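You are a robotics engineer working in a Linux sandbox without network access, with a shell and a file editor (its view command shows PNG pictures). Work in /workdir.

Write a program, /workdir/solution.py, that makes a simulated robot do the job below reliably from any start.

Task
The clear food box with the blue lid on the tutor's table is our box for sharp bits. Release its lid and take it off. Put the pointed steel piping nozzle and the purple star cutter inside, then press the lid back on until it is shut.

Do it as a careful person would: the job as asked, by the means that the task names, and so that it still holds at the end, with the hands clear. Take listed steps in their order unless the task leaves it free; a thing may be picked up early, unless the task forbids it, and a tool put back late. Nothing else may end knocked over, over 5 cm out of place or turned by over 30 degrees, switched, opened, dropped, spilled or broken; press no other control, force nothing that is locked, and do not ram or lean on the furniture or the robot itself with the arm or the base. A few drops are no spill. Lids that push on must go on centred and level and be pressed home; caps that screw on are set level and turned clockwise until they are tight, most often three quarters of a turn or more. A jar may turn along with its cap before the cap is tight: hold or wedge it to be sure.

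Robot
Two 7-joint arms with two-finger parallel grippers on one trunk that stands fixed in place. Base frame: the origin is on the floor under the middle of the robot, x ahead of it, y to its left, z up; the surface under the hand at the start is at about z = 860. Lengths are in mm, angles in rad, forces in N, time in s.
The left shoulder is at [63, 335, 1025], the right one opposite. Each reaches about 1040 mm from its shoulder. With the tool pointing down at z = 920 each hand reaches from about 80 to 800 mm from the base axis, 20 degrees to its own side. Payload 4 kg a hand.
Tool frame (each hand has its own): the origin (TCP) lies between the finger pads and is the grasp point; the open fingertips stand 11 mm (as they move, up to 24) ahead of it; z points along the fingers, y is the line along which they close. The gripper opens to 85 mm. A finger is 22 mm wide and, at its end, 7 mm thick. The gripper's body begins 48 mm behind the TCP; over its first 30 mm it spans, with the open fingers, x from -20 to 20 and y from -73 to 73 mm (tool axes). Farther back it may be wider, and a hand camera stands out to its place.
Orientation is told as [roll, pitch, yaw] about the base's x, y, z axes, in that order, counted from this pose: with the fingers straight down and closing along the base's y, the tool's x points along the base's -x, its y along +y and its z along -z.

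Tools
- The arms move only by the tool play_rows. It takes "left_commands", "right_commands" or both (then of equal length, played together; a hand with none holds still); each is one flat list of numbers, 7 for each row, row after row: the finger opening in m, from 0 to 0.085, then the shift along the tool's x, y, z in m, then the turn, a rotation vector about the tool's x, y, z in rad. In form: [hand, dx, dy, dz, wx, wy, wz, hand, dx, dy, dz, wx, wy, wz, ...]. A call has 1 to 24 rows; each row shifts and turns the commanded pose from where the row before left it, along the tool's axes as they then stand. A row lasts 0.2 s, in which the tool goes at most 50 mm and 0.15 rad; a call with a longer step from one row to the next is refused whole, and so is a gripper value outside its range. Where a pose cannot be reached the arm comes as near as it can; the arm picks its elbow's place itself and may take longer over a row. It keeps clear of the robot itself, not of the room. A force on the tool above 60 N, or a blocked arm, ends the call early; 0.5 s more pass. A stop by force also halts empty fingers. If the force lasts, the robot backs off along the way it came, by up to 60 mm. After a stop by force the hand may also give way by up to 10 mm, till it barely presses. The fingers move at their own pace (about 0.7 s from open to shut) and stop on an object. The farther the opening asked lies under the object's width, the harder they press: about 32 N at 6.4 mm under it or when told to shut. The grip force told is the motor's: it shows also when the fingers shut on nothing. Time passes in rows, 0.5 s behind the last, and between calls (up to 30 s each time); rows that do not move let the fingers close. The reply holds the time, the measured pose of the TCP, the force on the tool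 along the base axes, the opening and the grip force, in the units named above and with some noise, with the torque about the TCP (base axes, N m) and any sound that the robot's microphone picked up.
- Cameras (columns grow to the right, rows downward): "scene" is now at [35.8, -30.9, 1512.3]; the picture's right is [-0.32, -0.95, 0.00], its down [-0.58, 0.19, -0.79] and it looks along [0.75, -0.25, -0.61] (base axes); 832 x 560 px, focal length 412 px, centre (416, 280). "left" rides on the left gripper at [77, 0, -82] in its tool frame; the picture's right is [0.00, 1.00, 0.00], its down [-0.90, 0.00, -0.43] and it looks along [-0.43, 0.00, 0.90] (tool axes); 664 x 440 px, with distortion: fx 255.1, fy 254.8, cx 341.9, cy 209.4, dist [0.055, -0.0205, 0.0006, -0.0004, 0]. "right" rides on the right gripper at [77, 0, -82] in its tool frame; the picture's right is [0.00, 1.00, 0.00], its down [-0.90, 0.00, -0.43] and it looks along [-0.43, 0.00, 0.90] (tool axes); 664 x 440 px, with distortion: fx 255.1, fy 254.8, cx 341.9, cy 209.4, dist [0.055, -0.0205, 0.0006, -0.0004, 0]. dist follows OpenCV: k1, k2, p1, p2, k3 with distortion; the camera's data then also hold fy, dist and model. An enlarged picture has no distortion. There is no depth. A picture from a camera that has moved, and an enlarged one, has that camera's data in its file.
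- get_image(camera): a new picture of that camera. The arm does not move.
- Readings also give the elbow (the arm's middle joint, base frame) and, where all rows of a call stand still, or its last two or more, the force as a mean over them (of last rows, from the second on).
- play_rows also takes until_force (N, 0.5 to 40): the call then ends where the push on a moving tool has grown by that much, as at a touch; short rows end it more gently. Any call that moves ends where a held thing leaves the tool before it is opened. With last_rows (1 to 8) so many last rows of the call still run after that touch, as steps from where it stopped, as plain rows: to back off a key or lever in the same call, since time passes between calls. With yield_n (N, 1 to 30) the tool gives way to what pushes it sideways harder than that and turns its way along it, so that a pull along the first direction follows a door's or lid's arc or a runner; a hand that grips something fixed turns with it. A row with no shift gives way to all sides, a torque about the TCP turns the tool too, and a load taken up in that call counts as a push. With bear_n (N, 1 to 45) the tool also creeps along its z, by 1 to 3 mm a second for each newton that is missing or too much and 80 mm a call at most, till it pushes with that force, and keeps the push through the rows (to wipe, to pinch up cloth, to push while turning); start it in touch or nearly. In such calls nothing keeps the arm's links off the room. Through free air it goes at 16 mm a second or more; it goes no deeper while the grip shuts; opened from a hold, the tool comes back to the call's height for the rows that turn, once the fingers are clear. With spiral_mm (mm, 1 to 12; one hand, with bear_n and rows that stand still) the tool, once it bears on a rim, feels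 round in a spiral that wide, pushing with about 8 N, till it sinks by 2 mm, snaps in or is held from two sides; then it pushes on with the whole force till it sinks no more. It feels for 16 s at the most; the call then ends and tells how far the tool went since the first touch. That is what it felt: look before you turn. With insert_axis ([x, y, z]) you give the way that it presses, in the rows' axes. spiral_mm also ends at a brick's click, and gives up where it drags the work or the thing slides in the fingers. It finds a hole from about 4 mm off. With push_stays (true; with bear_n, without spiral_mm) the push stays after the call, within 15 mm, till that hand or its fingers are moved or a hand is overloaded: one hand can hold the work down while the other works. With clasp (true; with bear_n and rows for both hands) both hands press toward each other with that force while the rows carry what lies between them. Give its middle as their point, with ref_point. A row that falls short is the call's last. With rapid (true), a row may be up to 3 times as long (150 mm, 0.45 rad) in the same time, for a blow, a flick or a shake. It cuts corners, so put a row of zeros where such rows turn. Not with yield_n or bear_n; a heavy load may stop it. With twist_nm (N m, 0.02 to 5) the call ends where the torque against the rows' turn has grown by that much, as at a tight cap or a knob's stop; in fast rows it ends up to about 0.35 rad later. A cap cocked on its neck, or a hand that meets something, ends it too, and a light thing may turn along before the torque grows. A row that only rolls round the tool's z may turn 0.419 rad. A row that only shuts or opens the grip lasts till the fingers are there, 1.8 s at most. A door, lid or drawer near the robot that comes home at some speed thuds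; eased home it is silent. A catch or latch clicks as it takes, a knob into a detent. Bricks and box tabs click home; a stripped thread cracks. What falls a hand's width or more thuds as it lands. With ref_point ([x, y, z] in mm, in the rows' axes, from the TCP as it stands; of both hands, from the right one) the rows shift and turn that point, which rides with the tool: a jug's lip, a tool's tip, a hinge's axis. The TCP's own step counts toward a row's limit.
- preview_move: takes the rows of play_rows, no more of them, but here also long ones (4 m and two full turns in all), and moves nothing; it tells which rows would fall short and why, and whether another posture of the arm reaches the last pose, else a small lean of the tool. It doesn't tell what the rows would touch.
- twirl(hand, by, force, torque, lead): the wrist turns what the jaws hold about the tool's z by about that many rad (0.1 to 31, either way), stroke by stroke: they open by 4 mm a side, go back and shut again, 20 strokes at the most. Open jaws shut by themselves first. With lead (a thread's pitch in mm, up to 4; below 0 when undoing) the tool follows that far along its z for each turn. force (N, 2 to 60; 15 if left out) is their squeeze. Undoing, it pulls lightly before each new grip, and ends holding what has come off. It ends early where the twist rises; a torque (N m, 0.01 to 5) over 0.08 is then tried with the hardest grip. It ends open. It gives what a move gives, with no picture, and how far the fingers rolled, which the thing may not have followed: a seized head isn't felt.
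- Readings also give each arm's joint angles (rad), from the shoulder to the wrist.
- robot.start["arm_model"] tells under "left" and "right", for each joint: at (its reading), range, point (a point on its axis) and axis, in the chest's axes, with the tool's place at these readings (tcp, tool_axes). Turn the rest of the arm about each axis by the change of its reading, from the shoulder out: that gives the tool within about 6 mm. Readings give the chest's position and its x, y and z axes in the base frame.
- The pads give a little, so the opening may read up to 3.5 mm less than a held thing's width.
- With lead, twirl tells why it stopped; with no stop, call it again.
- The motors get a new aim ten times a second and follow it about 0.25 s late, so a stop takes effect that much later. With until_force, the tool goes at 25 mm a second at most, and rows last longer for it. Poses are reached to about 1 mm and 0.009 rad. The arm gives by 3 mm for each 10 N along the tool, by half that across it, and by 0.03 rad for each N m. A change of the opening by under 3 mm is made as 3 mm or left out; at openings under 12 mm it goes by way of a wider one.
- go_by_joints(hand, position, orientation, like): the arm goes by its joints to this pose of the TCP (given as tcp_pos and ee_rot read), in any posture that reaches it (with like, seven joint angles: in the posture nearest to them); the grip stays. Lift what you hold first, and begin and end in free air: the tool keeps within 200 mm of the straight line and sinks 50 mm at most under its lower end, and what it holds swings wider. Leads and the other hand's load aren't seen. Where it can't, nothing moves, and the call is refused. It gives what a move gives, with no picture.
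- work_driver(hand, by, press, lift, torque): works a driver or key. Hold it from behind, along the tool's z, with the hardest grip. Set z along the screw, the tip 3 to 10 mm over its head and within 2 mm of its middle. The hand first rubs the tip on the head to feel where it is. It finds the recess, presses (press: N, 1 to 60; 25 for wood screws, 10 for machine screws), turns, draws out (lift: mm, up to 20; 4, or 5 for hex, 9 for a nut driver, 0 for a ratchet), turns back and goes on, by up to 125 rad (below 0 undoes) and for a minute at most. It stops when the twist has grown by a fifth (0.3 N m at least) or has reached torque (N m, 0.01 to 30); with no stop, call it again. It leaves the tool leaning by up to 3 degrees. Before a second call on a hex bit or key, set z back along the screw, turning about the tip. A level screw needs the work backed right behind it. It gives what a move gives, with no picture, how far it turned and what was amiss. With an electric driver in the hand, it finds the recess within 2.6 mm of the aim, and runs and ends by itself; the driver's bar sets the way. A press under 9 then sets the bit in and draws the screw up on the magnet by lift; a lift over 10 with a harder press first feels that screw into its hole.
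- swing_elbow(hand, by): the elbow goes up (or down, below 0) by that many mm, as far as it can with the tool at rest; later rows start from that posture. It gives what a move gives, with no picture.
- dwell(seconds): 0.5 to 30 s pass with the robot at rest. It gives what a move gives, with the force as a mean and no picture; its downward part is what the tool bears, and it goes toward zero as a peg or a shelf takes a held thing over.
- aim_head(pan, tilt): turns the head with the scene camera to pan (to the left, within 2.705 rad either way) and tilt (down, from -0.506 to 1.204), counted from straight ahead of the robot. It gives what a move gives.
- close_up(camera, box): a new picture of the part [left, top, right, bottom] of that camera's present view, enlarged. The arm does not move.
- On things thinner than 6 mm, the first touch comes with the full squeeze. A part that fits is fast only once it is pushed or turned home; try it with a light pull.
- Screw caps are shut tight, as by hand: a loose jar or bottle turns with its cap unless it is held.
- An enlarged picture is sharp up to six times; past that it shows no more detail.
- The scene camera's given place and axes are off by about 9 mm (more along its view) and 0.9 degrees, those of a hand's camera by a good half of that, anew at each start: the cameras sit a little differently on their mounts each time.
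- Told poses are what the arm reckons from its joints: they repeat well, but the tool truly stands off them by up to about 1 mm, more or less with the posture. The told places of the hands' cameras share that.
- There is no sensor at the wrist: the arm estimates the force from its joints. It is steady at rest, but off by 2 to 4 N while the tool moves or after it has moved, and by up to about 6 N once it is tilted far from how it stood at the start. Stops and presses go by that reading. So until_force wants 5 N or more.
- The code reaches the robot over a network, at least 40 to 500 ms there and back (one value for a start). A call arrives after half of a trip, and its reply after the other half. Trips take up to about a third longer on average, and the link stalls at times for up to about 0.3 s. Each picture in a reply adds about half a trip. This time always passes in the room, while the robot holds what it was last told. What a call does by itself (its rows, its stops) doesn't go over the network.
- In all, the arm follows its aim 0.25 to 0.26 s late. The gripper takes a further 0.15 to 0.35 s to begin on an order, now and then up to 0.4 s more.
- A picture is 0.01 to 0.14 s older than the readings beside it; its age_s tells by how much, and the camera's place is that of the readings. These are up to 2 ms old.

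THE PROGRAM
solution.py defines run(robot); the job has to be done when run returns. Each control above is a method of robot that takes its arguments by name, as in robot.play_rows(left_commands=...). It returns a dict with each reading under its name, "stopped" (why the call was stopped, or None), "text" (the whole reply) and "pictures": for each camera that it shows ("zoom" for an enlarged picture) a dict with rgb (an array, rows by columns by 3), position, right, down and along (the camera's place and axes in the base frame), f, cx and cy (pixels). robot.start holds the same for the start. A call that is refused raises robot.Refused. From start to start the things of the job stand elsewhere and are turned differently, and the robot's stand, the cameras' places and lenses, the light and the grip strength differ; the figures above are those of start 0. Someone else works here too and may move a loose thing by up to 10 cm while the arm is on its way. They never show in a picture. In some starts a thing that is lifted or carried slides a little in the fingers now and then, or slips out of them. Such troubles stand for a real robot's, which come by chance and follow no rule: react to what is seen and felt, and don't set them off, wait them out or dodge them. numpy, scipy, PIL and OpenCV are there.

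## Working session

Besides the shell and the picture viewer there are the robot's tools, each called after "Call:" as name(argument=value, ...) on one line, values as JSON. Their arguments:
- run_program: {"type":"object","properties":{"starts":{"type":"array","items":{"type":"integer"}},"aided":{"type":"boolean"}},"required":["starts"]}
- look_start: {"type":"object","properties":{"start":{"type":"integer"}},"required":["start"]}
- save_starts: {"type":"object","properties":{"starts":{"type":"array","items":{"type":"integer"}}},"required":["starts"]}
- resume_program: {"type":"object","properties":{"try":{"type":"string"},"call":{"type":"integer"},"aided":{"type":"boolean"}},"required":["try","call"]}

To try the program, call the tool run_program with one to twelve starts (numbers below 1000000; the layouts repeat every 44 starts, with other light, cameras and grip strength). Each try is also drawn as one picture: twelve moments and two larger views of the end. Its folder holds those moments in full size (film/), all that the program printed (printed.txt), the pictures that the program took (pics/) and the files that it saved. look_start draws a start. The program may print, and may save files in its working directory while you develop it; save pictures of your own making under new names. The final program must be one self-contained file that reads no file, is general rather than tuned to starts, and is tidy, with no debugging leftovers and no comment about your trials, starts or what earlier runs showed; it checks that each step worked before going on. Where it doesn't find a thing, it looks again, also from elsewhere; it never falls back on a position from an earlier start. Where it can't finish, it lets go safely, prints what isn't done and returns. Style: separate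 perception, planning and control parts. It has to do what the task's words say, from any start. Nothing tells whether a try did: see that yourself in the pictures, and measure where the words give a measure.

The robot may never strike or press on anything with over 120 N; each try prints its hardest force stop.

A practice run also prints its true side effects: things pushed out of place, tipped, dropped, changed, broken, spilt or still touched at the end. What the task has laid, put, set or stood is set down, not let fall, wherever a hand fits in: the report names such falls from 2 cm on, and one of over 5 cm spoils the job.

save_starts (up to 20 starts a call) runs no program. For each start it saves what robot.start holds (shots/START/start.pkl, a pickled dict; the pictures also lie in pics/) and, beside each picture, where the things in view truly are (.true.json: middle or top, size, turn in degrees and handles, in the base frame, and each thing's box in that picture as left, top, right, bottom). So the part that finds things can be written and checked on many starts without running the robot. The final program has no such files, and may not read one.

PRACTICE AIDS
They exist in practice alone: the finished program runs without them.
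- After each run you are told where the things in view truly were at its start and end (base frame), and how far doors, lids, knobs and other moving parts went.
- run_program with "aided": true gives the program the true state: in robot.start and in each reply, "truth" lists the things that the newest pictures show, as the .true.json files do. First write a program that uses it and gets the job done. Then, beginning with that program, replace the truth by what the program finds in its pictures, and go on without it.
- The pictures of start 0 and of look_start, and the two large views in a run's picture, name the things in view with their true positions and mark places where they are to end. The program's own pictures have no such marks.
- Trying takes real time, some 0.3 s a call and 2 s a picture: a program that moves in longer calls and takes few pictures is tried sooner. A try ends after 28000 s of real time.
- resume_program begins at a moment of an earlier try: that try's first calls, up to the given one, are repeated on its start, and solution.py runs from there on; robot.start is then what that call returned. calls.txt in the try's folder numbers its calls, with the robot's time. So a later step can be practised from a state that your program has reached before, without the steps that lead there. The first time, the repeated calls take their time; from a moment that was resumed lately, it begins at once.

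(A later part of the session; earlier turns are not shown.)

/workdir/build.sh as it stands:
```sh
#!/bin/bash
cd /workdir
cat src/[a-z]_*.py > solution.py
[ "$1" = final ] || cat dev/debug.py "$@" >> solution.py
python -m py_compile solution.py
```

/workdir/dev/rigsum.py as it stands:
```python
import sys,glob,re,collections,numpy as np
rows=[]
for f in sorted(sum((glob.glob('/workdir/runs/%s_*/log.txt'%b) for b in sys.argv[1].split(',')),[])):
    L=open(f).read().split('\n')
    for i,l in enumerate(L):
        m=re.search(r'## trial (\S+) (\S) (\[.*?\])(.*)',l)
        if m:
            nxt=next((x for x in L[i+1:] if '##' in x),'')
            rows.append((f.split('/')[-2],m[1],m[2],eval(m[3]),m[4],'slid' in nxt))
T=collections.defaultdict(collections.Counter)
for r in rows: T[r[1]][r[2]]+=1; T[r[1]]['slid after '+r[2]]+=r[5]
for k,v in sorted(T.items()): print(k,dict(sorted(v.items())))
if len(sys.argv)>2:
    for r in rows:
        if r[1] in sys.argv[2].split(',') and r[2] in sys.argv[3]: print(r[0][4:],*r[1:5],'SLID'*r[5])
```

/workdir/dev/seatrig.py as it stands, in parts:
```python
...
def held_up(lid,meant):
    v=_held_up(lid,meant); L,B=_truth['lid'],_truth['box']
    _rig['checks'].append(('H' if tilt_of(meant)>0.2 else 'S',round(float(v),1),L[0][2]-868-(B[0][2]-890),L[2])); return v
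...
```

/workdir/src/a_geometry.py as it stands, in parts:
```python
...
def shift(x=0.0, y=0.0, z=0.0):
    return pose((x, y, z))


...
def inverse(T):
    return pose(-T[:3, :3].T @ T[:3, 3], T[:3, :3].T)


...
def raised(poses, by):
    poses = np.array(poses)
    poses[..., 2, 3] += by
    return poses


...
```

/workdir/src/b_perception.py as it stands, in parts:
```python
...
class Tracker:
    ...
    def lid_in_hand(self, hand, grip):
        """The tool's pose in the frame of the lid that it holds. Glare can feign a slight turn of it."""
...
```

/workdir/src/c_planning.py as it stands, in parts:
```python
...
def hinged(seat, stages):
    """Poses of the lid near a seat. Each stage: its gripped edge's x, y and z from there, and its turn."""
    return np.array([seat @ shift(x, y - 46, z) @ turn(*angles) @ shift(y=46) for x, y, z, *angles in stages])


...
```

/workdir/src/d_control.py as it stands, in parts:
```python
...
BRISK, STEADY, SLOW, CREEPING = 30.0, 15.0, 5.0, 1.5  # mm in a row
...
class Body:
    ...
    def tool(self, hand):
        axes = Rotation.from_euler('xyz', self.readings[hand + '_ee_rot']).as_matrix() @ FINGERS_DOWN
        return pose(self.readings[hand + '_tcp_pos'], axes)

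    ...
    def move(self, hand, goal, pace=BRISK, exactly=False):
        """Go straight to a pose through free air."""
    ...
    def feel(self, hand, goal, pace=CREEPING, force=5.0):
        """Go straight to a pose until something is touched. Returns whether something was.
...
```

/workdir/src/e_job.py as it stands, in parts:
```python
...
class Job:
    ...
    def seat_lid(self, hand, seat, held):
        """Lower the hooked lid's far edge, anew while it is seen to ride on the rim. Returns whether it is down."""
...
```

```bash
cd /workdir; ./py dev/rigsum.py 069 flap,plain,slide '123abcnX-' | cut -c1-260
```

```text
flap {'-': 3, '1': 32, '2': 2, 'X': 1, 'a': 15, 'b': 1, 'n': 2, 'slid after -': 1, 'slid after 1': 14, 'slid after 2': 1, 'slid after X': 0, 'slid after a': 6, 'slid after b': 1, 'slid after n': 2}
plain {'-': 10, '1': 36, '2': 2, 'X': 2, 'a': 4, 'b': 1, 'slid after -': 5, 'slid after 1': 13, 'slid after 2': 1, 'slid after X': 2, 'slid after a': 3, 'slid after b': 1}
slide {'1': 38, '2': 6, 'X': 2, 'a': 1, 'n': 8, 'slid after 1': 4, 'slid after 2': 0, 'slid after X': 0, 'slid after a': 0, 'slid after n': 7}
start2000 plain 1 [-1.0, 0.2, 0.2, 0.4, 0.5]  [('H', 0.5, 65.0, 15), ('S', 0.9, 55.0, 1)] moved [-0.0, 9.0] end (921.0, 0, 0.0) 
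start2000 flap 1 [-1.0, 0.2, 0.2, 0.4, 0.5]  [('H', -0.9, 64.0, 16), ('S', 0.2, 55.0, 2)] moved [-3.0, 9.0] end (922.0, 0, 0.0) SLID
start2000 slide 1 [-1.0, 0.2, 0.2, 0.4, 0.5]  [('H', 0.7, 66.0, 16), ('S', -0.5, 54.0, 1)] moved [1.0, 9.0] end (921.0, 1, 0.0) 
start2000 flap 1 [0.4, -0.2, -2.5, 2.3, 0.8]  [('H', 0.7, 63.0, 16), ('S', 1.6, 54.0, 2)] moved [-1.0, 9.0] end (921.0, 1, 0.0) SLID
start2000 slide n [0.4, -0.2, -2.5, 2.3, 0.8]  [('H', 0.6, 63.0, 16), ('S', 8.7, 58.0, 4), ('S', 12.1, 58.0, 8), ('S', 26.2, 64.0, 18)] moved None end None SLID
start2000 plain - [0.4, -0.2, -2.5, 2.3, 0.8]  [('H', 8.0, 67.0, 17), ('H', 7.8, 68.0, 17), ('H', 4.1, 67.0, 16)] moved None end None 
start2000 flap 1 [1.2, -0.1, 0.3, 0.7, 1.1]  [('H', -0.0, 65.0, 15), ('S', -0.2, 55.0, 2)] moved [-0.0, 8.0] end (922.0, 1, 1.0) SLID
start2000 slide 1 [1.2, -0.1, 0.3, 0.7, 1.1]  [('H', 1.7, 66.0, 16), ('S', -0.2, 55.0, 2)] moved [4.0, 9.0] end (922.0, 1, 1.0) 
start2000 plain 1 [1.2, -0.1, 0.3, 0.7, 1.1]  [('H', -0.5, 65.0, 15), ('S', 0.7, 55.0, 2)] moved [2.0, 9.0] end (922.0, 1, 0.0) 
start2000 flap a [-2.9, -1.3, -1.0, 0.2, -0.5]  [('H', 7.7, 70.0, 16), ('H', 0.4, 64.0, 15), ('S', -0.5, 53.0, 1)] moved [-1.0, 7.0] end (922.0, 1, 0.0) 
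start2000 plain 1 [-2.9, -1.3, -1.0, 0.2, -0.5]  [('H', 0.2, 65.0, 15), ('S', -0.1, 54.0, 1)] moved [-2.0, 7.0] end (922.0, 1, 1.0) SLID
start2000 slide n [-2.9, -1.3, -1.0, 0.2, -0.5]  [('H', 1.4, 65.0, 16), ('S', 6.6, 56.0, 2), ('S', 6.6, 56.0, 4), ('S', 8.4, 59.0, 6)] moved None end None SLID
start2000 flap a [1.3, -0.8, 0.3, -0.7, 0.3]  [('H', 7.2, 69.0, 17), ('H', 0.2, 65.0, 15), ('S', 0.4, 55.0, 1)] moved [3.0, 8.0] end (922.0, 1, 1.0) 
start2000 plain a [1.3, -0.8, 0.3, -0.7, 0.3]  [('H', 6.3, 69.0, 16), ('H', 6.9, 71.0, 16), ('H', 2.1, 66.0, 16), ('S', -0.3, 54.0, 2)] moved [1.0, 8.0] end (922.0, 1, 0.0) SLID
start2000 slide n [1.3, -0.8, 0.3, -0.7, 0.3]  [('H', 0.1, 66.0, 15), ('S', 6.8, 60.0, 3), ('S', 5.1, 57.0, 4), ('S', 22.8, 69.0, 32)] moved None end None SLID
start2000 flap 1 [-0.6, 0.3, 0.3, -0.5, 0.1]  [('H', 1.5, 66.0, 15), ('S', -0.4, 54.0, 0)] moved [-2.0, 10.0] end (921.0, 0, 0.0) SLID
start2000 slide 1 [-0.6, 0.3, 0.3, -0.5, 0.1]  [('H', -0.3, 64.0, 15), ('S', 0.4, 54.0, 0)] moved [1.0, 10.0] end (921.0, 0, 1.0) 
start2000 plain 1 [-0.6, 0.3, 0.3, -0.5, 0.1]  [('H', 0.2, 65.0, 14), ('S', 0.0, 54.0, 0)] moved [1.0, 10.0] end (921.0, 0, 0.0) 
start2000 plain 1 [-1.6, -0.3, -1.7, 1.3, 0.1]  [('H', 0.5, 63.0, 15), ('S', 0.6, 53.0, 0)] moved [-1.0, 9.0] end (921.0, 1, 0.0) SLID
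start2000 slide 1 [-1.6, -0.3, -1.7, 1.3, 0.1]  [('H', 0.0, 63.0, 15), ('S', 0.5, 53.0, 0)] moved [-0.0, 9.0] end (921.0, 1, 1.0) 
start2000 flap a [-1.6, -0.3, -1.7, 1.3, 0.1]  [('H', 9.5, 70.0, 16), ('H', 0.3, 63.0, 15), ('S', 0.5, 53.0, 0)] moved [-0.0, 11.0] end (921.0, 0, 1.0) SLID
start2000 slide 1 [0.4, 1.8, 1.6, 2.3, -0.0]  [('H', 0.9, 67.0, 15), ('S', 0.1, 55.0, 0)] moved [2.0, 12.0] end (921.0, 0, 1.0) 
start2000 flap 1 [0.4, 1.8, 1.6, 2.3, -0.0]  [('H', -0.1, 66.0, 15), ('S', 1.0, 56.0, 1)] moved [-1.0, 11.0] end (921.0, 0, 1.0) 
start2000 plain - [0.4, 1.8, 1.6, 2.3, -0.0]  [('H', 7.7, 72.0, 15), ('H', 6.8, 72.0, 15), ('H', 8.0, 72.0, 16)] moved None end None 
start2002 slide 1 [0.6, 1.3, 1.7, -0.8, -0.3]  [('H', 2.2, 68.0, 16), ('S', 0.6, 57.0, 0)] moved [1.0, 10.0] end (921.0, 0, 1.0) 
start2002 flap 1 [0.6, 1.3, 1.7, -0.8, -0.3]  [('H', 1.3, 68.0, 16), ('S', 1.3, 57.0, 1)] moved [-1.0, 11.0] end (922.0, 0, 1.4) 
start2002 plain 1 [0.6, 1.3, 1.7, -0.8, -0.3]  [('H', 0.9, 68.0, 16), ('S', 0.2, 57.0, 1)] moved [2.0, 11.0] end (922.0, 0, 1.4) 
start2002 flap a [2.5, 1.1, 0.6, 0.2, -0.2]  [('H', 8.9, 72.0, 17), ('H', 0.3, 66.0, 15), ('S', 0.3, 55.0, 1)] moved [4.0, 10.0] end (921.0, 1, 0.0) SLID
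start2002 slide 2 [2.5, 1.1, 0.6, 0.2, -0.2]  [('H', -0.2, 65.0, 16), ('S', 4.2, 57.0, 3), ('S', -0.9, 54.0, 1)] moved [5.0, 21.0] end (921.0, 1, 1.0) 
start2002 plain a [2.5, 1.1, 0.6, 0.2, -0.2]  [('H', 7.6, 69.0, 18), ('H', 9.4, 73.0, 17), ('H', 0.5, 66.0, 15), ('S', 0.6, 57.0, 1)] moved [2.0, 9.0] end (922.0, 1, 0.0) 
start2002 plain 1 [-1.6, -1.2, 0.4, -0.2, 0.1]  [('H', -0.8, 66.0, 16), ('S', 1.2, 57.0, 1)] moved [-0.0, 8.0] end (922.0, 1, 0.0) 
start2002 flap 1 [-1.6, -1.2, 0.4, -0.2, 0.1]  [('H', 1.0, 67.0, 16), ('S', 0.8, 56.0, 1)] moved [-2.0, 8.0] end (922.0, 1, 1.0) SLID
start2002 slide 1 [-1.6, -1.2, 0.4, -0.2, 0.1]  [('H', 1.7, 67.0, 16), ('S', 0.8, 56.0, 2)] moved [-1.0, 8.0] end (922.0, 1, 0.0) SLID
start2002 slide 1 [0.0, 0.8, 0.3, 0.3, 0.3]  [('H', 0.6, 66.0, 16), ('S', 0.9, 55.0, 2)] moved [2.0, 10.0] end (922.0, 1, 0.0) 
start2002 plain 1 [0.0, 0.8, 0.3, 0.3, 0.3]  [('H', 0.2, 66.0, 16), ('S', 0.7, 55.0, 2)] moved [1.0, 10.0] end (922.0, 1, 0.0) 
start2002 flap 1 [0.0, 0.8, 0.3, 0.3, 0.3]  [('H', 2.5, 67.0, 17), ('S', 0.8, 56.0, 1)] moved [-2.0, 9.0] end (922.0, 1, 0.0) 
start2002 flap 1 [-0.1, 0.1, -0.3, 0.6, -0.7]  [('H', 1.0, 66.0, 16), ('S', -0.2, 54.0, 1)] moved [-3.0, 8.0] end (923.0, 1, 0.0) 
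start2002 plain 1 [-0.1, 0.1, -0.3, 0.6, -0.7]  [('H', 0.4, 65.0, 16), ('S', 0.4, 55.0, 2)] moved [2.0, 10.0] end (922.0, 1, 0.0) SLID
start2002 slide 1 [-0.1, 0.1, -0.3, 0.6, -0.7]  [('H', 1.2, 66.0, 16), ('S', 0.8, 55.0, 1)] moved [0.0, 9.0] end (921.0, 1, 0.0) 
start2002 plain 1 [0.1, -1.9, -0.1, 0.2, 0.7]  [('H', 0.6, 66.0, 16), ('S', -0.1, 55.0, 2)] moved [1.0, 6.0] end (922.0, 1, 0.0) 
start2002 flap 1 [0.1, -1.9, -0.1, 0.2, 0.7]  [('H', 0.7, 66.0, 16), ('S', 0.3, 56.0, 2)] moved [-2.0, 6.0] end (922.0, 1, 1.0) SLID
start2002 slide 1 [0.1, -1.9, -0.1, 0.2, 0.7]  [('H', -0.3, 65.0, 15), ('S', 0.0, 56.0, 2)] moved [2.0, 7.0] end (922.0, 1, 1.0) 
start2002 plain 1 [-2.1, -1.1, 0.7, 0.6, -0.8]  [('H', 0.9, 67.0, 15), ('S', -0.6, 56.0, 2)] moved [-0.0, 7.0] end (922.0, 2, 0.0) 
start2002 flap a [-2.1, -1.1, 0.7, 0.6, -0.8]  [('H', 4.2, 69.0, 16), ('H', 1.1, 68.0, 16), ('S', 0.1, 56.0, 2)] moved [-1.0, 7.0] end (923.0, 2, 0.0) SLID
start2002 slide 1 [-2.1, -1.1, 0.7, 0.6, -0.8]  [('H', 0.1, 67.0, 16), ('S', -0.2, 56.0, 2)] moved [-1.0, 7.0] end (923.0, 2, 0.0) 
start2002 plain X [1.8, 0.6, 1.0, -0.8, 0.1]  [('H', 2.8, 68.0, 16), ('S', 39.9, 77.0, 42), ('S', 3.0, 62.0, 27), ('S', 1.9, 63.0, 28)] moved [11.0, 51.0] end (927.0, 27, 56.3) SLID
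start2002 flap 1 [1.8, 0.6, 1.0, -0.8, 0.1]  [('H', 0.4, 67.0, 16), ('S', 1.3, 57.0, 1)] moved [0.0, 10.0] end (921.0, 0, 1.0) SLID
start2002 slide 1 [1.8, 0.6, 1.0, -0.8, 0.1]  [('H', 1.2, 67.0, 16), ('S', -0.1, 56.0, 1)] moved [3.0, 9.0] end (921.0, 0, 0.0) 
start2005 plain b [2.2, 0.3, 1.5, 0.4, -1.0]  [('H', 9.1, 71.0, 17), ('H', 8.3, 71.0, 17), ('H', 3.5, 69.0, 15), ('S', 3.4, 58.0, 5), ('S', 0.6, 59.0, 2)] moved [3.0, 18.0] end (922.0, 1, 1.0) SLID
start2005 slide 2 [2.2, 0.3, 1.5, 0.4, -1.0]  [('H', -0.7, 66.0, 15), ('S', 5.7, 58.0, 2), ('S', 0.2, 56.0, 1)] moved [1.0, 21.0] end (921.0, 1, 0.0) 
start2005 flap 1 [2.2, 0.3, 1.5, 0.4, -1.0]  [('H', 3.2, 69.0, 15), ('S', 0.4, 56.0, 1)] moved [1.0, 10.0] end (921.0, 1, 1.0) 
start2005 plain 1 [-0.8, 0.8, 0.5, 1.8, -0.2]  [('H', -0.2, 66.0, 15), ('S', 0.0, 54.0, 1)] moved [1.0, 11.0] end (921.0, 0, 0.0) SLID
start2005 slide 1 [-0.8, 0.8, 0.5, 1.8, -0.2]  [('H', 0.3, 66.0, 15), ('S', 2.7, 56.0, 1)] moved [2.0, 10.0] end (921.0, 0, 0.0) 
start2005 flap a [-0.8, 0.8, 0.5, 1.8, -0.2]  [('H', 6.8, 70.0, 15), ('H', 0.9, 66.0, 14), ('S', 1.1, 54.0, 2)] moved [0.0, 11.0] end (922.0, 1, 1.0) 
start2005 flap 1 [-0.5, 0.1, -1.6, -0.5, 0.0]  [('H', 0.8, 62.0, 13), ('S', 0.9, 53.0, 0)] moved [-2.0, 10.0] end (921.0, 1, 1.0) 
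start2006 flap a [1.9, 0.8, -0.8, 1.4, 0.2]  [('H', 9.8, 71.0, 18), ('H', 0.5, 64.0, 16), ('S', 1.9, 55.0, 2)] moved [2.0, 10.0] end (921.0, 0, 0.0) 
start2006 plain - [1.9, 0.8, -0.8, 1.4, 0.2]  [('H', 7.8, 72.0, 17), ('H', 7.7, 72.0, 17), ('H', 10.1, 72.0, 17)] moved None end None SLID
start2006 slide n [1.9, 0.8, -0.8, 1.4, 0.2]  [('H', 0.3, 65.0, 17), ('S', 5.8, 57.0, 4), ('S', 5.8, 56.0, 5), ('S', 33.1, 69.0, 27)] moved None end None SLID
start2006 plain 1 [-0.4, 1.2, 1.3, 0.5, 0.2]  [('H', 0.8, 68.0, 16), ('S', 0.8, 57.0, 2)] moved [1.0, 10.0] end (922.0, 1, 0.0) 
start2006 flap 1 [-0.4, 1.2, 1.3, 0.5, 0.2]  [('H', 0.6, 68.0, 16), ('S', 0.3, 57.0, 1)] moved [-3.0, 9.0] end (923.0, 1, 1.0) SLID
start2006 slide 1 [-0.4, 1.2, 1.3, 0.5, 0.2]  [('H', 0.6, 68.0, 15), ('S', 1.1, 57.0, 2)] moved [-0.0, 10.0] end (922.0, 1, 0.0) 
start2006 plain - [1.8, -0.8, -0.3, 1.2, 0.6]  [('H', 7.2, 71.0, 17), ('H', 6.5, 72.0, 16), ('H', 8.0, 71.0, 17)] moved None end None 
start2006 flap 1 [1.8, -0.8, -0.3, 1.2, 0.6]  [('H', 1.4, 66.0, 17), ('S', 2.1, 56.0, 1)] moved [-0.0, 9.0] end (921.0, 0, 0.0) SLID
start2006 slide n [1.8, -0.8, -0.3, 1.2, 0.6]  [('H', -1.5, 64.0, 16), ('S', 7.1, 59.0, 3), ('S', 4.8, 56.0, 5), ('S', 8.6, 58.0, 9)] moved None end None SLID
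start2006 plain - [0.9, 0.6, 0.0, 1.1, 0.3]  [('H', 8.1, 72.0, 16), ('H', 7.7, 72.0, 16), ('H', 7.2, 69.0, 17)] moved None end None SLID
start2006 slide 1 [0.9, 0.6, 0.0, 1.1, 0.3]  [('H', 1.8, 67.0, 16), ('S', 0.7, 55.0, 1)] moved [2.0, 9.0] end (921.0, 0, 1.0) 
start2006 flap 1 [0.9, 0.6, 0.0, 1.1, 0.3]  [('H', 1.0, 67.0, 16), ('S', 0.9, 56.0, 1)] moved [-0.0, 9.0] end (921.0, 1, 1.0) 
start2006 plain a [1.9, -1.1, -0.2, 0.1, 0.9]  [('H', 6.5, 70.0, 17), ('H', 6.6, 71.0, 17), ('H', 1.5, 66.0, 16), ('S', 0.4, 55.0, 2)] moved [1.0, 8.0] end (921.0, 1, 1.4) SLID
start2006 slide 1 [1.9, -1.1, -0.2, 0.1, 0.9]  [('H', -0.1, 66.0, 16), ('S', 0.7, 55.0, 2)] moved [3.0, 9.0] end (922.0, 1, 0.0) 
start2006 flap 1 [1.9, -1.1, -0.2, 0.1, 0.9]  [('H', -0.2, 65.0, 16), ('S', 0.7, 55.0, 2)] moved [-0.0, 9.0] end (922.0, 1, 1.0) 
start2006 plain 1 [-1.4, -0.0, 0.9, 1.0, -0.2]  [('H', 0.7, 66.0, 16), ('S', 0.4, 56.0, 2)] moved [-1.0, 10.0] end (922.0, 1, 0.0) SLID
start2006 slide 1 [-1.4, -0.0, 0.9, 1.0, -0.2]  [('H', 0.1, 67.0, 17), ('S', 1.0, 56.0, 2)] moved [-1.0, 10.0] end (921.0, 1, 1.0) 
start2006 flap a [-1.4, -0.0, 0.9, 1.0, -0.2]  [('H', 4.7, 71.0, 17), ('H', 0.4, 67.0, 17), ('S', 1.1, 57.0, 2)] moved [-1.0, 10.0] end (922.0, 1, 0.0) 
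start2006 flap 1 [-0.4, -0.3, 0.8, 1.1, -0.4]  [('H', -0.2, 66.0, 17), ('S', 0.3, 56.0, 2)] moved [-3.0, 10.0] end (921.0, 1, 1.4) 
start2006 plain 1 [-0.4, -0.3, 0.8, 1.1, -0.4]  [('H', 0.6, 67.0, 16), ('S', -0.1, 55.0, 2)] moved [-0.0, 10.0] end (921.0, 1, 0.0) SLID
start2006 slide 1 [-0.4, -0.3, 0.8, 1.1, -0.4]  [('H', 2.0, 68.0, 17), ('S', 0.2, 55.0, 2)] moved [-0.0, 10.0] end (922.0, 2, 0.0) 
start2006 plain 1 [-0.5, 1.3, -2.4, -0.3, 0.6]  [('H', 0.0, 63.0, 17), ('S', 1.9, 53.0, 2)] moved [1.0, 12.0] end (921.0, 1, 0.0) 
start2006 flap 1 [-0.5, 1.3, -2.4, -0.3, 0.6]  [('H', 0.8, 64.0, 17), ('S', 2.1, 53.0, 2)] moved [-2.0, 13.0] end (921.0, 1, 1.0) SLID
start2006 slide 2 [-0.5, 1.3, -2.4, -0.3, 0.6]  [('H', -0.4, 63.0, 16), ('S', 3.6, 53.0, 4), ('S', 2.6, 52.0, 2)] moved [0.0, 24.0] end (921.0, 0, 0.0) 
start2008 slide 1 [-0.6, 0.3, 0.7, -0.7, 0.1]  [('H', 0.3, 66.0, 15), ('S', -0.1, 56.0, 1)] moved [-1.0, 8.0] end (923.0, 1, 0.0) 
start2008 plain 1 [-0.6, 0.3, 0.7, -0.7, 0.1]  [('H', 0.2, 66.0, 15), ('S', 1.8, 57.0, 1)] moved [-0.0, 8.0] end (922.0, 1, 0.0) 
start2008 flap 1 [-0.6, 0.3, 0.7, -0.7, 0.1]  [('H', -0.2, 66.0, 15), ('S', 1.3, 56.0, 1)] moved [-3.0, 8.0] end (922.0, 1, 0.0) 
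start2008 plain 1 [-1.6, -0.4, -0.7, 0.4, 0.1]  [('H', 0.7, 66.0, 15), ('S', 1.1, 55.0, 1)] moved [-0.0, 6.0] end (922.0, 1, 0.0) 
start2008 flap 1 [-1.6, -0.4, -0.7, 0.4, 0.1]  [('H', 0.0, 64.0, 15), ('S', 0.8, 55.0, 1)] moved [-5.0, 7.0] end (922.0, 1, 1.0) SLID
start2008 slide 1 [-1.6, -0.4, -0.7, 0.4, 0.1]  [('H', -0.2, 64.0, 15), ('S', 0.3, 54.0, 1)] moved [-2.0, 7.0] end (921.0, 1, 0.0) SLID
start2008 slide 1 [1.7, 1.2, 0.5, -1.0, 0.1]  [('H', -0.2, 65.0, 15), ('S', 1.2, 56.0, 1)] moved [2.0, 9.0] end (921.0, 1, 1.0) 
start2008 plain 1 [1.7, 1.2, 0.5, -1.0, 0.1]  [('H', 1.2, 67.0, 15), ('S', 0.8, 55.0, 1)] moved [3.0, 9.0] end (921.0, 1, 0.0) 
start2008 flap 1 [1.7, 1.2, 0.5, -1.0, 0.1]  [('H', 0.8, 66.0, 15), ('S', 2.0, 56.0, 1)] moved [-1.0, 10.0] end (921.0, 1, 0.0) 
start2008 plain 1 [0.5, -1.0, -0.2, 0.6, -0.5]  [('H', 1.3, 66.0, 15), ('S', 0.4, 54.0, 1)] moved [1.0, 7.0] end (921.0, 0, 1.0) SLID
start2008 slide 1 [0.5, -1.0, -0.2, 0.6, -0.5]  [('H', 1.1, 66.0, 15), ('S', -0.4, 54.0, 1)] moved [-0.0, 8.0] end (921.0, 0, 1.0) 
start2008 flap n [0.5, -1.0, -0.2, 0.6, -0.5]  [('H', -0.2, 65.0, 15), ('S', 7.5, 60.0, 1), ('S', 9.5, 56.0, 5), ('S', 7.8, 56.0, 5)] moved None end None SLID
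start2008 slide 2 [-0.1, 2.3, 1.1, 0.2, 0.2]  [('H', -1.1, 67.0, 15), ('S', 6.4, 60.0, 1), ('S', -3.1, 53.0, 1)] moved [-1.0, 21.0] end (922.0, 0, 0.0) 
start2008 flap 2 [-0.1, 2.3, 1.1, 0.2, 0.2]  [('H', -0.0, 67.0, 16), ('S', 4.0, 60.0, 1), ('S', -1.2, 54.0, 1)] moved [-5.0, 21.0] end (921.0, 0, 1.0) 
start2008 plain 2 [-0.1, 2.3, 1.1, 0.2, 0.2]  [('H', 1.6, 68.0, 16), ('S', 6.1, 61.0, 2), ('S', -2.4, 53.0, 0)] moved [-0.0, 22.0] end (921.0, 1, 0.0) 
start2008 flap 2 [3.2, 0.8, 1.1, 0.4, -0.1]  [('H', 0.3, 68.0, 15), ('S', 3.1, 59.0, 1), ('S', -1.5, 55.0, 1)] moved [-1.0, 18.0] end (922.0, 1, 1.0) SLID
start2008 slide 2 [3.2, 0.8, 1.1, 0.4, -0.1]  [('H', 0.6, 68.0, 14), ('S', 3.6, 59.0, 1), ('S', -1.6, 55.0, 1)] moved [2.0, 19.0] end (923.0, 0, 1.0) 
start2008 plain - [3.2, 0.8, 1.1, 0.4, -0.1]  [('H', 5.1, 71.0, 17), ('H', 4.3, 70.0, 16), ('H', 6.5, 71.0, 16)] moved None end None 
start2008 flap 1 [1.0, 0.9, 0.4, -0.0, 0.3]  [('H', 0.7, 68.0, 16), ('S', 1.3, 57.0, 1)] moved [-4.0, 9.0] end (923.0, 1, 1.0) SLID
start2008 slide n [1.0, 0.9, 0.4, -0.0, 0.3]  [('H', 1.7, 69.0, 15), ('S', 13.8, 66.0, 6), ('S', 7.5, 61.0, 3), ('S', 5.2, 61.0, 2)] moved None end None SLID
start2008 plain 1 [1.0, 0.9, 0.4, -0.0, 0.3]  [('H', 0.5, 67.0, 15), ('S', 0.9, 57.0, 2)] moved [1.0, 9.0] end (922.0, 2, 0.0) SLID
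start2008 slide X [0.9, 2.0, -1.5, 1.0, -0.2]  [('H', -0.6, 65.0, 15), ('S', 2.9, 58.0, 2)] moved [-2.0, 7.0] end (926.0, 2, 1.0) 
start2008 flap n [0.9, 2.0, -1.5, 1.0, -0.2]  [('H', 3.4, 68.0, 15), ('S', 14.4, 64.0, 6), ('S', 16.6, 68.0, 42), ('S', 3.3, 66.0, 34)] moved None end None SLID
start2008 plain 1 [0.9, 2.0, -1.5, 1.0, -0.2]  [('H', -0.4, 64.0, 15), ('S', 2.6, 56.0, 2)] moved [2.0, 9.0] end (922.0, 1, 0.0) 
start2009 plain a [2.5, 1.7, -1.4, -0.1, -0.2]  [('H', 11.5, 73.0, 16), ('H', 12.1, 73.0, 16), ('H', 0.4, 64.0, 15), ('S', 1.8, 54.0, 1)] moved [-0.0, 10.0] end (921.0, 0, 1.0) SLID
start2009 slide n [2.5, 1.7, -1.4, -0.1, -0.2]  [('H', 1.1, 64.0, 15), ('S', 10.7, 61.0, 3), ('S', 12.7, 57.0, 10), ('S', 30.8, 63.0, 33)] moved None end None SLID
start2009 flap 1 [2.5, 1.7, -1.4, -0.1, -0.2]  [('H', 0.5, 65.0, 16), ('S', 0.4, 54.0, 2)] moved [-0.0, 11.0] end (922.0, 1, 0.0) 
start2009 flap - [-2.0, -1.9, 0.2, -0.9, -0.0]  [('H', 4.6, 68.0, 16), ('H', 8.0, 71.0, 17)] moved None end None 
start2009 plain - [-2.0, -1.9, 0.2, -0.9, -0.0]  [('H', 6.5, 73.0, 16), ('H', 6.2, 70.0, 17), ('H', 6.4, 71.0, 18)] moved None end None SLID
start2009 slide a [-2.0, -1.9, 0.2, -0.9, -0.0]  [('H', 4.2, 68.0, 16), ('H', 1.4, 67.0, 17), ('S', 0.3, 56.0, 2)] moved [0.0, 9.0] end (922.0, 1, 1.0) 
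start2009 flap 1 [-0.9, 2.1, 0.4, 0.7, 0.2]  [('H', 0.2, 67.0, 17), ('S', -0.2, 55.0, 2)] moved [-4.0, 12.0] end (922.0, 2, 0.0) SLID
start2009 slide 1 [-0.9, 2.1, 0.4, 0.7, 0.2]  [('H', 3.0, 69.0, 16), ('S', -0.2, 55.0, 1)] moved [-0.0, 12.0] end (922.0, 1, 0.0) 
start2009 plain 1 [-0.9, 2.1, 0.4, 0.7, 0.2]  [('H', -0.4, 66.0, 15), ('S', 0.3, 56.0, 2)] moved [-0.0, 12.0] end (922.0, 1, 0.0) 
start2009 flap 1 [-2.0, 0.5, -0.1, -0.6, 0.2]  [('H', -0.4, 66.0, 16), ('S', 0.6, 56.0, 1)] moved [-4.0, 10.0] end (923.0, 1, 0.0) 
start2009 plain - [-2.0, 0.5, -0.1, -0.6, 0.2]  [('H', 8.0, 73.0, 16), ('H', 6.3, 69.0, 16), ('H', 9.2, 74.0, 16)] moved None end None SLID
start2009 slide n [-2.0, 0.5, -0.1, -0.6, 0.2]  [('H', 0.9, 65.0, 14), ('S', 6.5, 57.0, 2), ('S', 7.0, 58.0, 5), ('S', 7.1, 58.0, 7)] moved None end None 
start2009 flap - [-0.9, -0.8, -0.2, 1.2, 0.0]  [('H', 4.2, 64.0, 11), ('H', 7.6, 73.0, 17)] moved None end None 
start2009 plain 1 [-0.9, -0.8, -0.2, 1.2, 0.0]  [('H', 0.3, 65.0, 16), ('S', 0.1, 54.0, 2)] moved [-1.0, 10.0] end (922.0, 1, 0.0) SLID
start2009 slide 1 [-0.9, -0.8, -0.2, 1.2, 0.0]  [('H', 0.3, 66.0, 16), ('S', -0.3, 55.0, 2)] moved [-1.0, 10.0] end (922.0, 1, 0.0) SLID
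start2009 slide 1 [0.6, 0.4, -1.2, 0.1, -0.5]  [('H', 0.1, 64.0, 17), ('S', 0.3, 53.0, 2)] moved [1.0, 12.0] end (922.0, 1, 0.0) 
start2009 flap 1 [0.6, 0.4, -1.2, 0.1, -0.5]  [('H', -1.1, 63.0, 16), ('S', 0.5, 53.0, 2)] moved [-2.0, 11.0] end (921.0, 1, 0.0) 
start2009 plain 1 [0.6, 0.4, -1.2, 0.1, -0.5]  [('H', 0.3, 65.0, 16), ('S', 1.0, 55.0, 2)] moved [-0.0, 12.0] end (922.0, 1, 0.0) 
start2009 plain 1 [1.0, -3.8, 0.2, -1.8, 0.1]  [('H', 0.3, 66.0, 16), ('S', -0.6, 53.0, 2)] moved [1.0, 7.0] end (922.0, 1, 1.0) 
start2009 flap 1 [1.0, -3.8, 0.2, -1.8, 0.1]  [('H', 1.0, 66.0, 16), ('S', -0.6, 53.0, 2)] moved [-2.0, 8.0] end (921.0, 1, 1.0) SLID
start2009 slide 1 [1.0, -3.8, 0.2, -1.8, 0.1]  [('H', 2.7, 67.0, 17), ('S', 2.1, 55.0, 1)] moved [3.0, 7.0] end (921.0, 1, 1.0) 
start2009 plain - [2.1, 1.6, 1.0, 1.5, 0.5]  [('H', 7.1, 71.0, 17), ('H', 7.1, 71.0, 17), ('H', 8.1, 73.0, 17)] moved None end None SLID
start2009 slide 1 [2.1, 1.6, 1.0, 1.5, 0.5]  [('H', -0.7, 66.0, 16), ('S', 0.3, 56.0, 2)] moved [1.0, 13.0] end (921.0, 1, 0.0) 
start2009 flap a [2.1, 1.6, 1.0, 1.5, 0.5]  [('H', 4.4, 70.0, 16), ('H', -0.0, 66.0, 16), ('S', 0.0, 55.0, 2)] moved [2.0, 13.0] end (921.0, 1, 0.0) 
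start2010 slide 1 [-0.0, -1.8, -0.4, -0.6, 0.4]  [('H', 0.6, 65.0, 15), ('S', 2.5, 55.0, 1)] moved [-0.0, 8.0] end (921.0, 0, 1.0) 
start2010 flap 1 [-0.0, -1.8, -0.4, -0.6, 0.4]  [('H', -0.9, 64.0, 15), ('S', 2.7, 55.0, 1)] moved [-3.0, 8.0] end (921.0, 0, 0.0) 
start2010 plain 1 [-0.0, -1.8, -0.4, -0.6, 0.4]  [('H', -0.1, 64.0, 15), ('S', 2.0, 55.0, 1)] moved [1.0, 8.0] end (921.0, 0, 0.0) SLID
start2010 slide 1 [-0.0, 0.1, 0.5, -0.3, 0.4]  [('H', 0.7, 66.0, 15), ('S', 1.8, 56.0, 1)] moved [-0.0, 10.0] end (921.0, 0, 1.0) 
start2010 plain 1 [-0.0, 0.1, 0.5, -0.3, 0.4]  [('H', 0.1, 67.0, 15), ('S', 2.4, 56.0, 1)] moved [-0.0, 10.0] end (922.0, 0, 1.0) 
start2010 flap - [-0.0, 0.1, 0.5, -0.3, 0.4]  [('H', 7.5, 71.0, 16), ('H', 6.4, 69.0, 16)] moved None end None SLID
start2010 slide X [0.9, -2.0, 1.3, -1.3, -0.4]  [('H', 0.1, 67.0, 15), ('S', -1.9, 56.0, 1)] moved [1.0, 7.0] end (924.0, 1, 1.0) 
start2010 flap a [0.9, -2.0, 1.3, -1.3, -0.4]  [('H', 3.5, 69.0, 15), ('H', 0.7, 67.0, 15), ('S', 2.1, 56.0, 2)] moved [1.0, 8.0] end (921.0, 0, 1.0) 
start2010 plain 1 [0.9, -2.0, 1.3, -1.3, -0.4]  [('H', 0.2, 66.0, 15), ('S', 2.6, 57.0, 2)] moved [2.0, 7.0] end (921.0, 0, 0.0) 
start2010 flap b [0.4, -0.4, 2.3, 0.5, 0.9]  [('H', 4.9, 71.0, 16), ('H', 0.7, 68.0, 15), ('S', 3.4, 58.0, 2), ('S', -0.2, 55.0, 0)] moved [-1.0, 19.0] end (921.0, 0, 0.0) SLID
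start2010 slide 2 [0.4, -0.4, 2.3, 0.5, 0.9]  [('H', -0.0, 68.0, 15), ('S', 4.9, 57.0, 1), ('S', -0.9, 55.0, 1)] moved [0.0, 20.0] end (921.0, 0, 1.0) 
start2010 plain 2 [0.4, -0.4, 2.3, 0.5, 0.9]  [('H', -1.2, 67.0, 15), ('S', 5.8, 60.0, 1), ('S', -1.8, 54.0, 1)] moved [-1.0, 19.0] end (921.0, 0, 0.0) SLID
start2010 slide 1 [-0.4, -1.2, -0.2, -1.2, -0.0]  [('H', 0.4, 66.0, 15), ('S', 2.9, 55.0, 2)] moved [-0.0, 8.0] end (921.0, 0, 0.0) 
start2010 plain 1 [-0.4, -1.2, -0.2, -1.2, -0.0]  [('H', 1.7, 67.0, 15), ('S', 2.3, 55.0, 1)] moved [-0.0, 9.0] end (921.0, 0, 0.0) 
start2010 flap X [-0.4, -1.2, -0.2, -1.2, -0.0]  [('H', 1.2, 66.0, 15), ('S', -0.6, 55.0, 2)] moved [-3.0, 8.0] end (925.0, 1, 1.0) 
start31022 slide 1 [0.1, -0.3, -0.9, 0.5, 0.4]  [('H', 1.4, 66.0, 16), ('S', -0.0, 54.0, 0)] moved [0.0, 9.0] end (922.0, 0, 0.0) 
start31022 plain 1 [0.1, -0.3, -0.9, 0.5, 0.4]  [('H', 0.1, 65.0, 15), ('S', 1.5, 55.0, 1)] moved [-1.0, 8.0] end (921.0, 1, 1.0) 
start31022 flap 1 [0.1, -0.3, -0.9, 0.5, 0.4]  [('H', 1.5, 65.0, 16), ('S', 2.1, 55.0, 1)] moved [-4.0, 9.0] end (921.0, 0, 0.0) 
start31022 plain X [-0.4, -0.3, 1.7, 0.9, -0.3]  [('H', 1.3, 68.0, 16), ('S', 3.0, 58.0, 2)] moved [-1.0, 9.0] end (926.0, 5, 1.0) SLID
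start31022 flap a [-0.4, -0.3, 1.7, 0.9, -0.3]  [('H', 5.8, 70.0, 16), ('H', 0.6, 67.0, 15), ('S', 1.3, 57.0, 1)] moved [-1.0, 10.0] end (922.0, 1, 0.0) SLID
start31022 slide 1 [-0.4, -0.3, 1.7, 0.9, -0.3]  [('H', 0.2, 67.0, 15), ('S', 1.5, 57.0, 1)] moved [-1.0, 9.0] end (921.0, 1, 1.4) SLID
start31022 slide 1 [-0.2, -1.0, -1.3, 0.1, -0.0]  [('H', -0.3, 64.0, 15), ('S', 0.2, 53.0, 1)] moved [-1.0, 9.0] end (921.0, 0, 0.0) 
start31022 plain 1 [-0.2, -1.0, -1.3, 0.1, -0.0]  [('H', 0.4, 64.0, 16), ('S', 1.2, 54.0, 1)] moved [-1.0, 8.0] end (921.0, 0, 1.0) 
start31022 flap a [-0.2, -1.0, -1.3, 0.1, -0.0]  [('H', 7.7, 70.0, 16), ('H', -0.4, 64.0, 15), ('S', 1.0, 54.0, 1)] moved [0.0, 7.0] end (921.0, 1, 0.0) 
start31022 flap a [0.1, 0.6, 0.3, 1.1, -0.8]  [('H', 6.1, 71.0, 16), ('H', -0.3, 65.0, 15), ('S', 0.9, 56.0, 1)] moved [-1.0, 9.0] end (922.0, 1, 1.0) SLID
start31022 slide 1 [0.1, 0.6, 0.3, 1.1, -0.8]  [('H', 1.0, 67.0, 15), ('S', 0.4, 56.0, 1)] moved [0.0, 10.0] end (922.0, 1, 1.0) 
start31022 plain 1 [0.1, 0.6, 0.3, 1.1, -0.8]  [('H', 0.3, 66.0, 15), ('S', 1.4, 56.0, 1)] moved [0.0, 9.0] end (922.0, 1, 0.0) 
start31022 flap a [1.1, -0.0, -0.8, 2.0, 0.1]  [('H', 5.5, 70.0, 16), ('H', 0.4, 65.0, 15), ('S', -0.5, 54.0, 2)] moved [2.0, 8.0] end (922.0, 1, 1.0) 
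start31022 plain 1 [1.1, -0.0, -0.8, 2.0, 0.1]  [('H', 0.5, 65.0, 15), ('S', 0.7, 55.0, 1)] moved [2.0, 8.0] end (922.0, 1, 0.0) SLID
start31022 slide 1 [1.1, -0.0, -0.8, 2.0, 0.1]  [('H', 0.7, 65.0, 15), ('S', 0.6, 55.0, 2)] moved [1.0, 9.0] end (922.0, 1, 0.0) 
start31022 plain 1 [-0.7, 0.1, -0.5, -0.4, 0.3]  [('H', 0.1, 65.0, 15), ('S', 0.2, 55.0, 2)] moved [0.0, 8.0] end (922.0, 1, 0.0) SLID
start31022 slide 1 [-0.7, 0.1, -0.5, -0.4, 0.3]  [('H', -0.2, 65.0, 15), ('S', 0.3, 55.0, 2)] moved [-1.0, 8.0] end (922.0, 1, 1.0) 
start31022 flap 1 [-0.7, 0.1, -0.5, -0.4, 0.3]  [('H', 0.7, 65.0, 15), ('S', 0.1, 55.0, 1)] moved [-3.0, 8.0] end (922.0, 1, 0.0) 
start31022 plain - [1.5, -0.2, -0.6, 0.5, 0.1]  [('H', 5.7, 69.0, 16), ('H', 6.3, 68.0, 16), ('H', 10.6, 71.0, 17)] moved None end None 
start31022 flap a [1.5, -0.2, -0.6, 0.5, 0.1]  [('H', 6.7, 69.0, 17), ('H', 0.0, 65.0, 15), ('S', 1.6, 55.0, 2)] moved [2.0, 8.0] end (922.0, 1, 0.0) SLID
start31022 slide 1 [1.5, -0.2, -0.6, 0.5, 0.1]  [('H', -0.3, 64.0, 15), ('S', 0.8, 55.0, 1)] moved [1.0, 9.0] end (921.0, 1, 0.0) 
start31022 plain 1 [0.5, -1.7, 1.0, -0.7, -0.0]  [('H', 0.3, 67.0, 15), ('S', -0.6, 55.0, 1)] moved [0.0, 7.0] end (921.0, 1, 0.0) SLID
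start31022 slide 1 [0.5, -1.7, 1.0, -0.7, -0.0]  [('H', 1.5, 67.0, 15), ('S', 0.6, 57.0, 1)] moved [1.0, 8.0] end (923.0, 1, 0.0) 
start31022 flap 1 [0.5, -1.7, 1.0, -0.7, -0.0]  [('H', 1.1, 67.0, 15), ('S', -0.5, 55.0, 1)] moved [-2.0, 7.0] end (922.0, 1, 0.0) 
```

```bash
cd /workdir; sed -i "s/'slid' in nxt/'## slid' in nxt/" dev/rigsum.py
cat > /tmp/v.py <<'E'
SIGMA=np.array([1.5,1.2,0.9,0.017,0.008]); TRIALS=12
def one_flap(push,hook_at,seat_at,roll=.07,z=10):
    def hook(self,plan):
        body,hand,held=self.body,plan.hand,plan.grip
        for side in (1,-1):
            over,beside,nudged,hooked=hinged(plan.spot,[(side*x,-8,h,.27,side*r) for x,h,r in [(5,21,roll),(5,z,roll),(-push,z,roll),(-hook_at,.3,0)]])
            seat=plan.spot@shift(x=-side*seat_at)
            body.move(hand,over@held,SLOW,exactly=True)
            body.feel(hand,beside@held)
            body.move(hand,nudged@held,CREEPING)
            body.feel(hand,hooked@held)
            held=self.tracker.lid_in_hand(hand,held)
            if held_up(body.tool(hand)@inverse(held),hooked)<3.5: return self.seat_lid(hand,seat,held)
            body.move(hand,raised(body.tool(hand),20),SLOW)
            plan=replace(plan,spot=seat)
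        return False
    return hook
VARIANTS=dict(A=one_flap(5,4.1,3.9),B=one_flap(5,5,3.7))
E
./build.sh dev/seatrig.py /tmp/v.py
```

```text
(no output)
```

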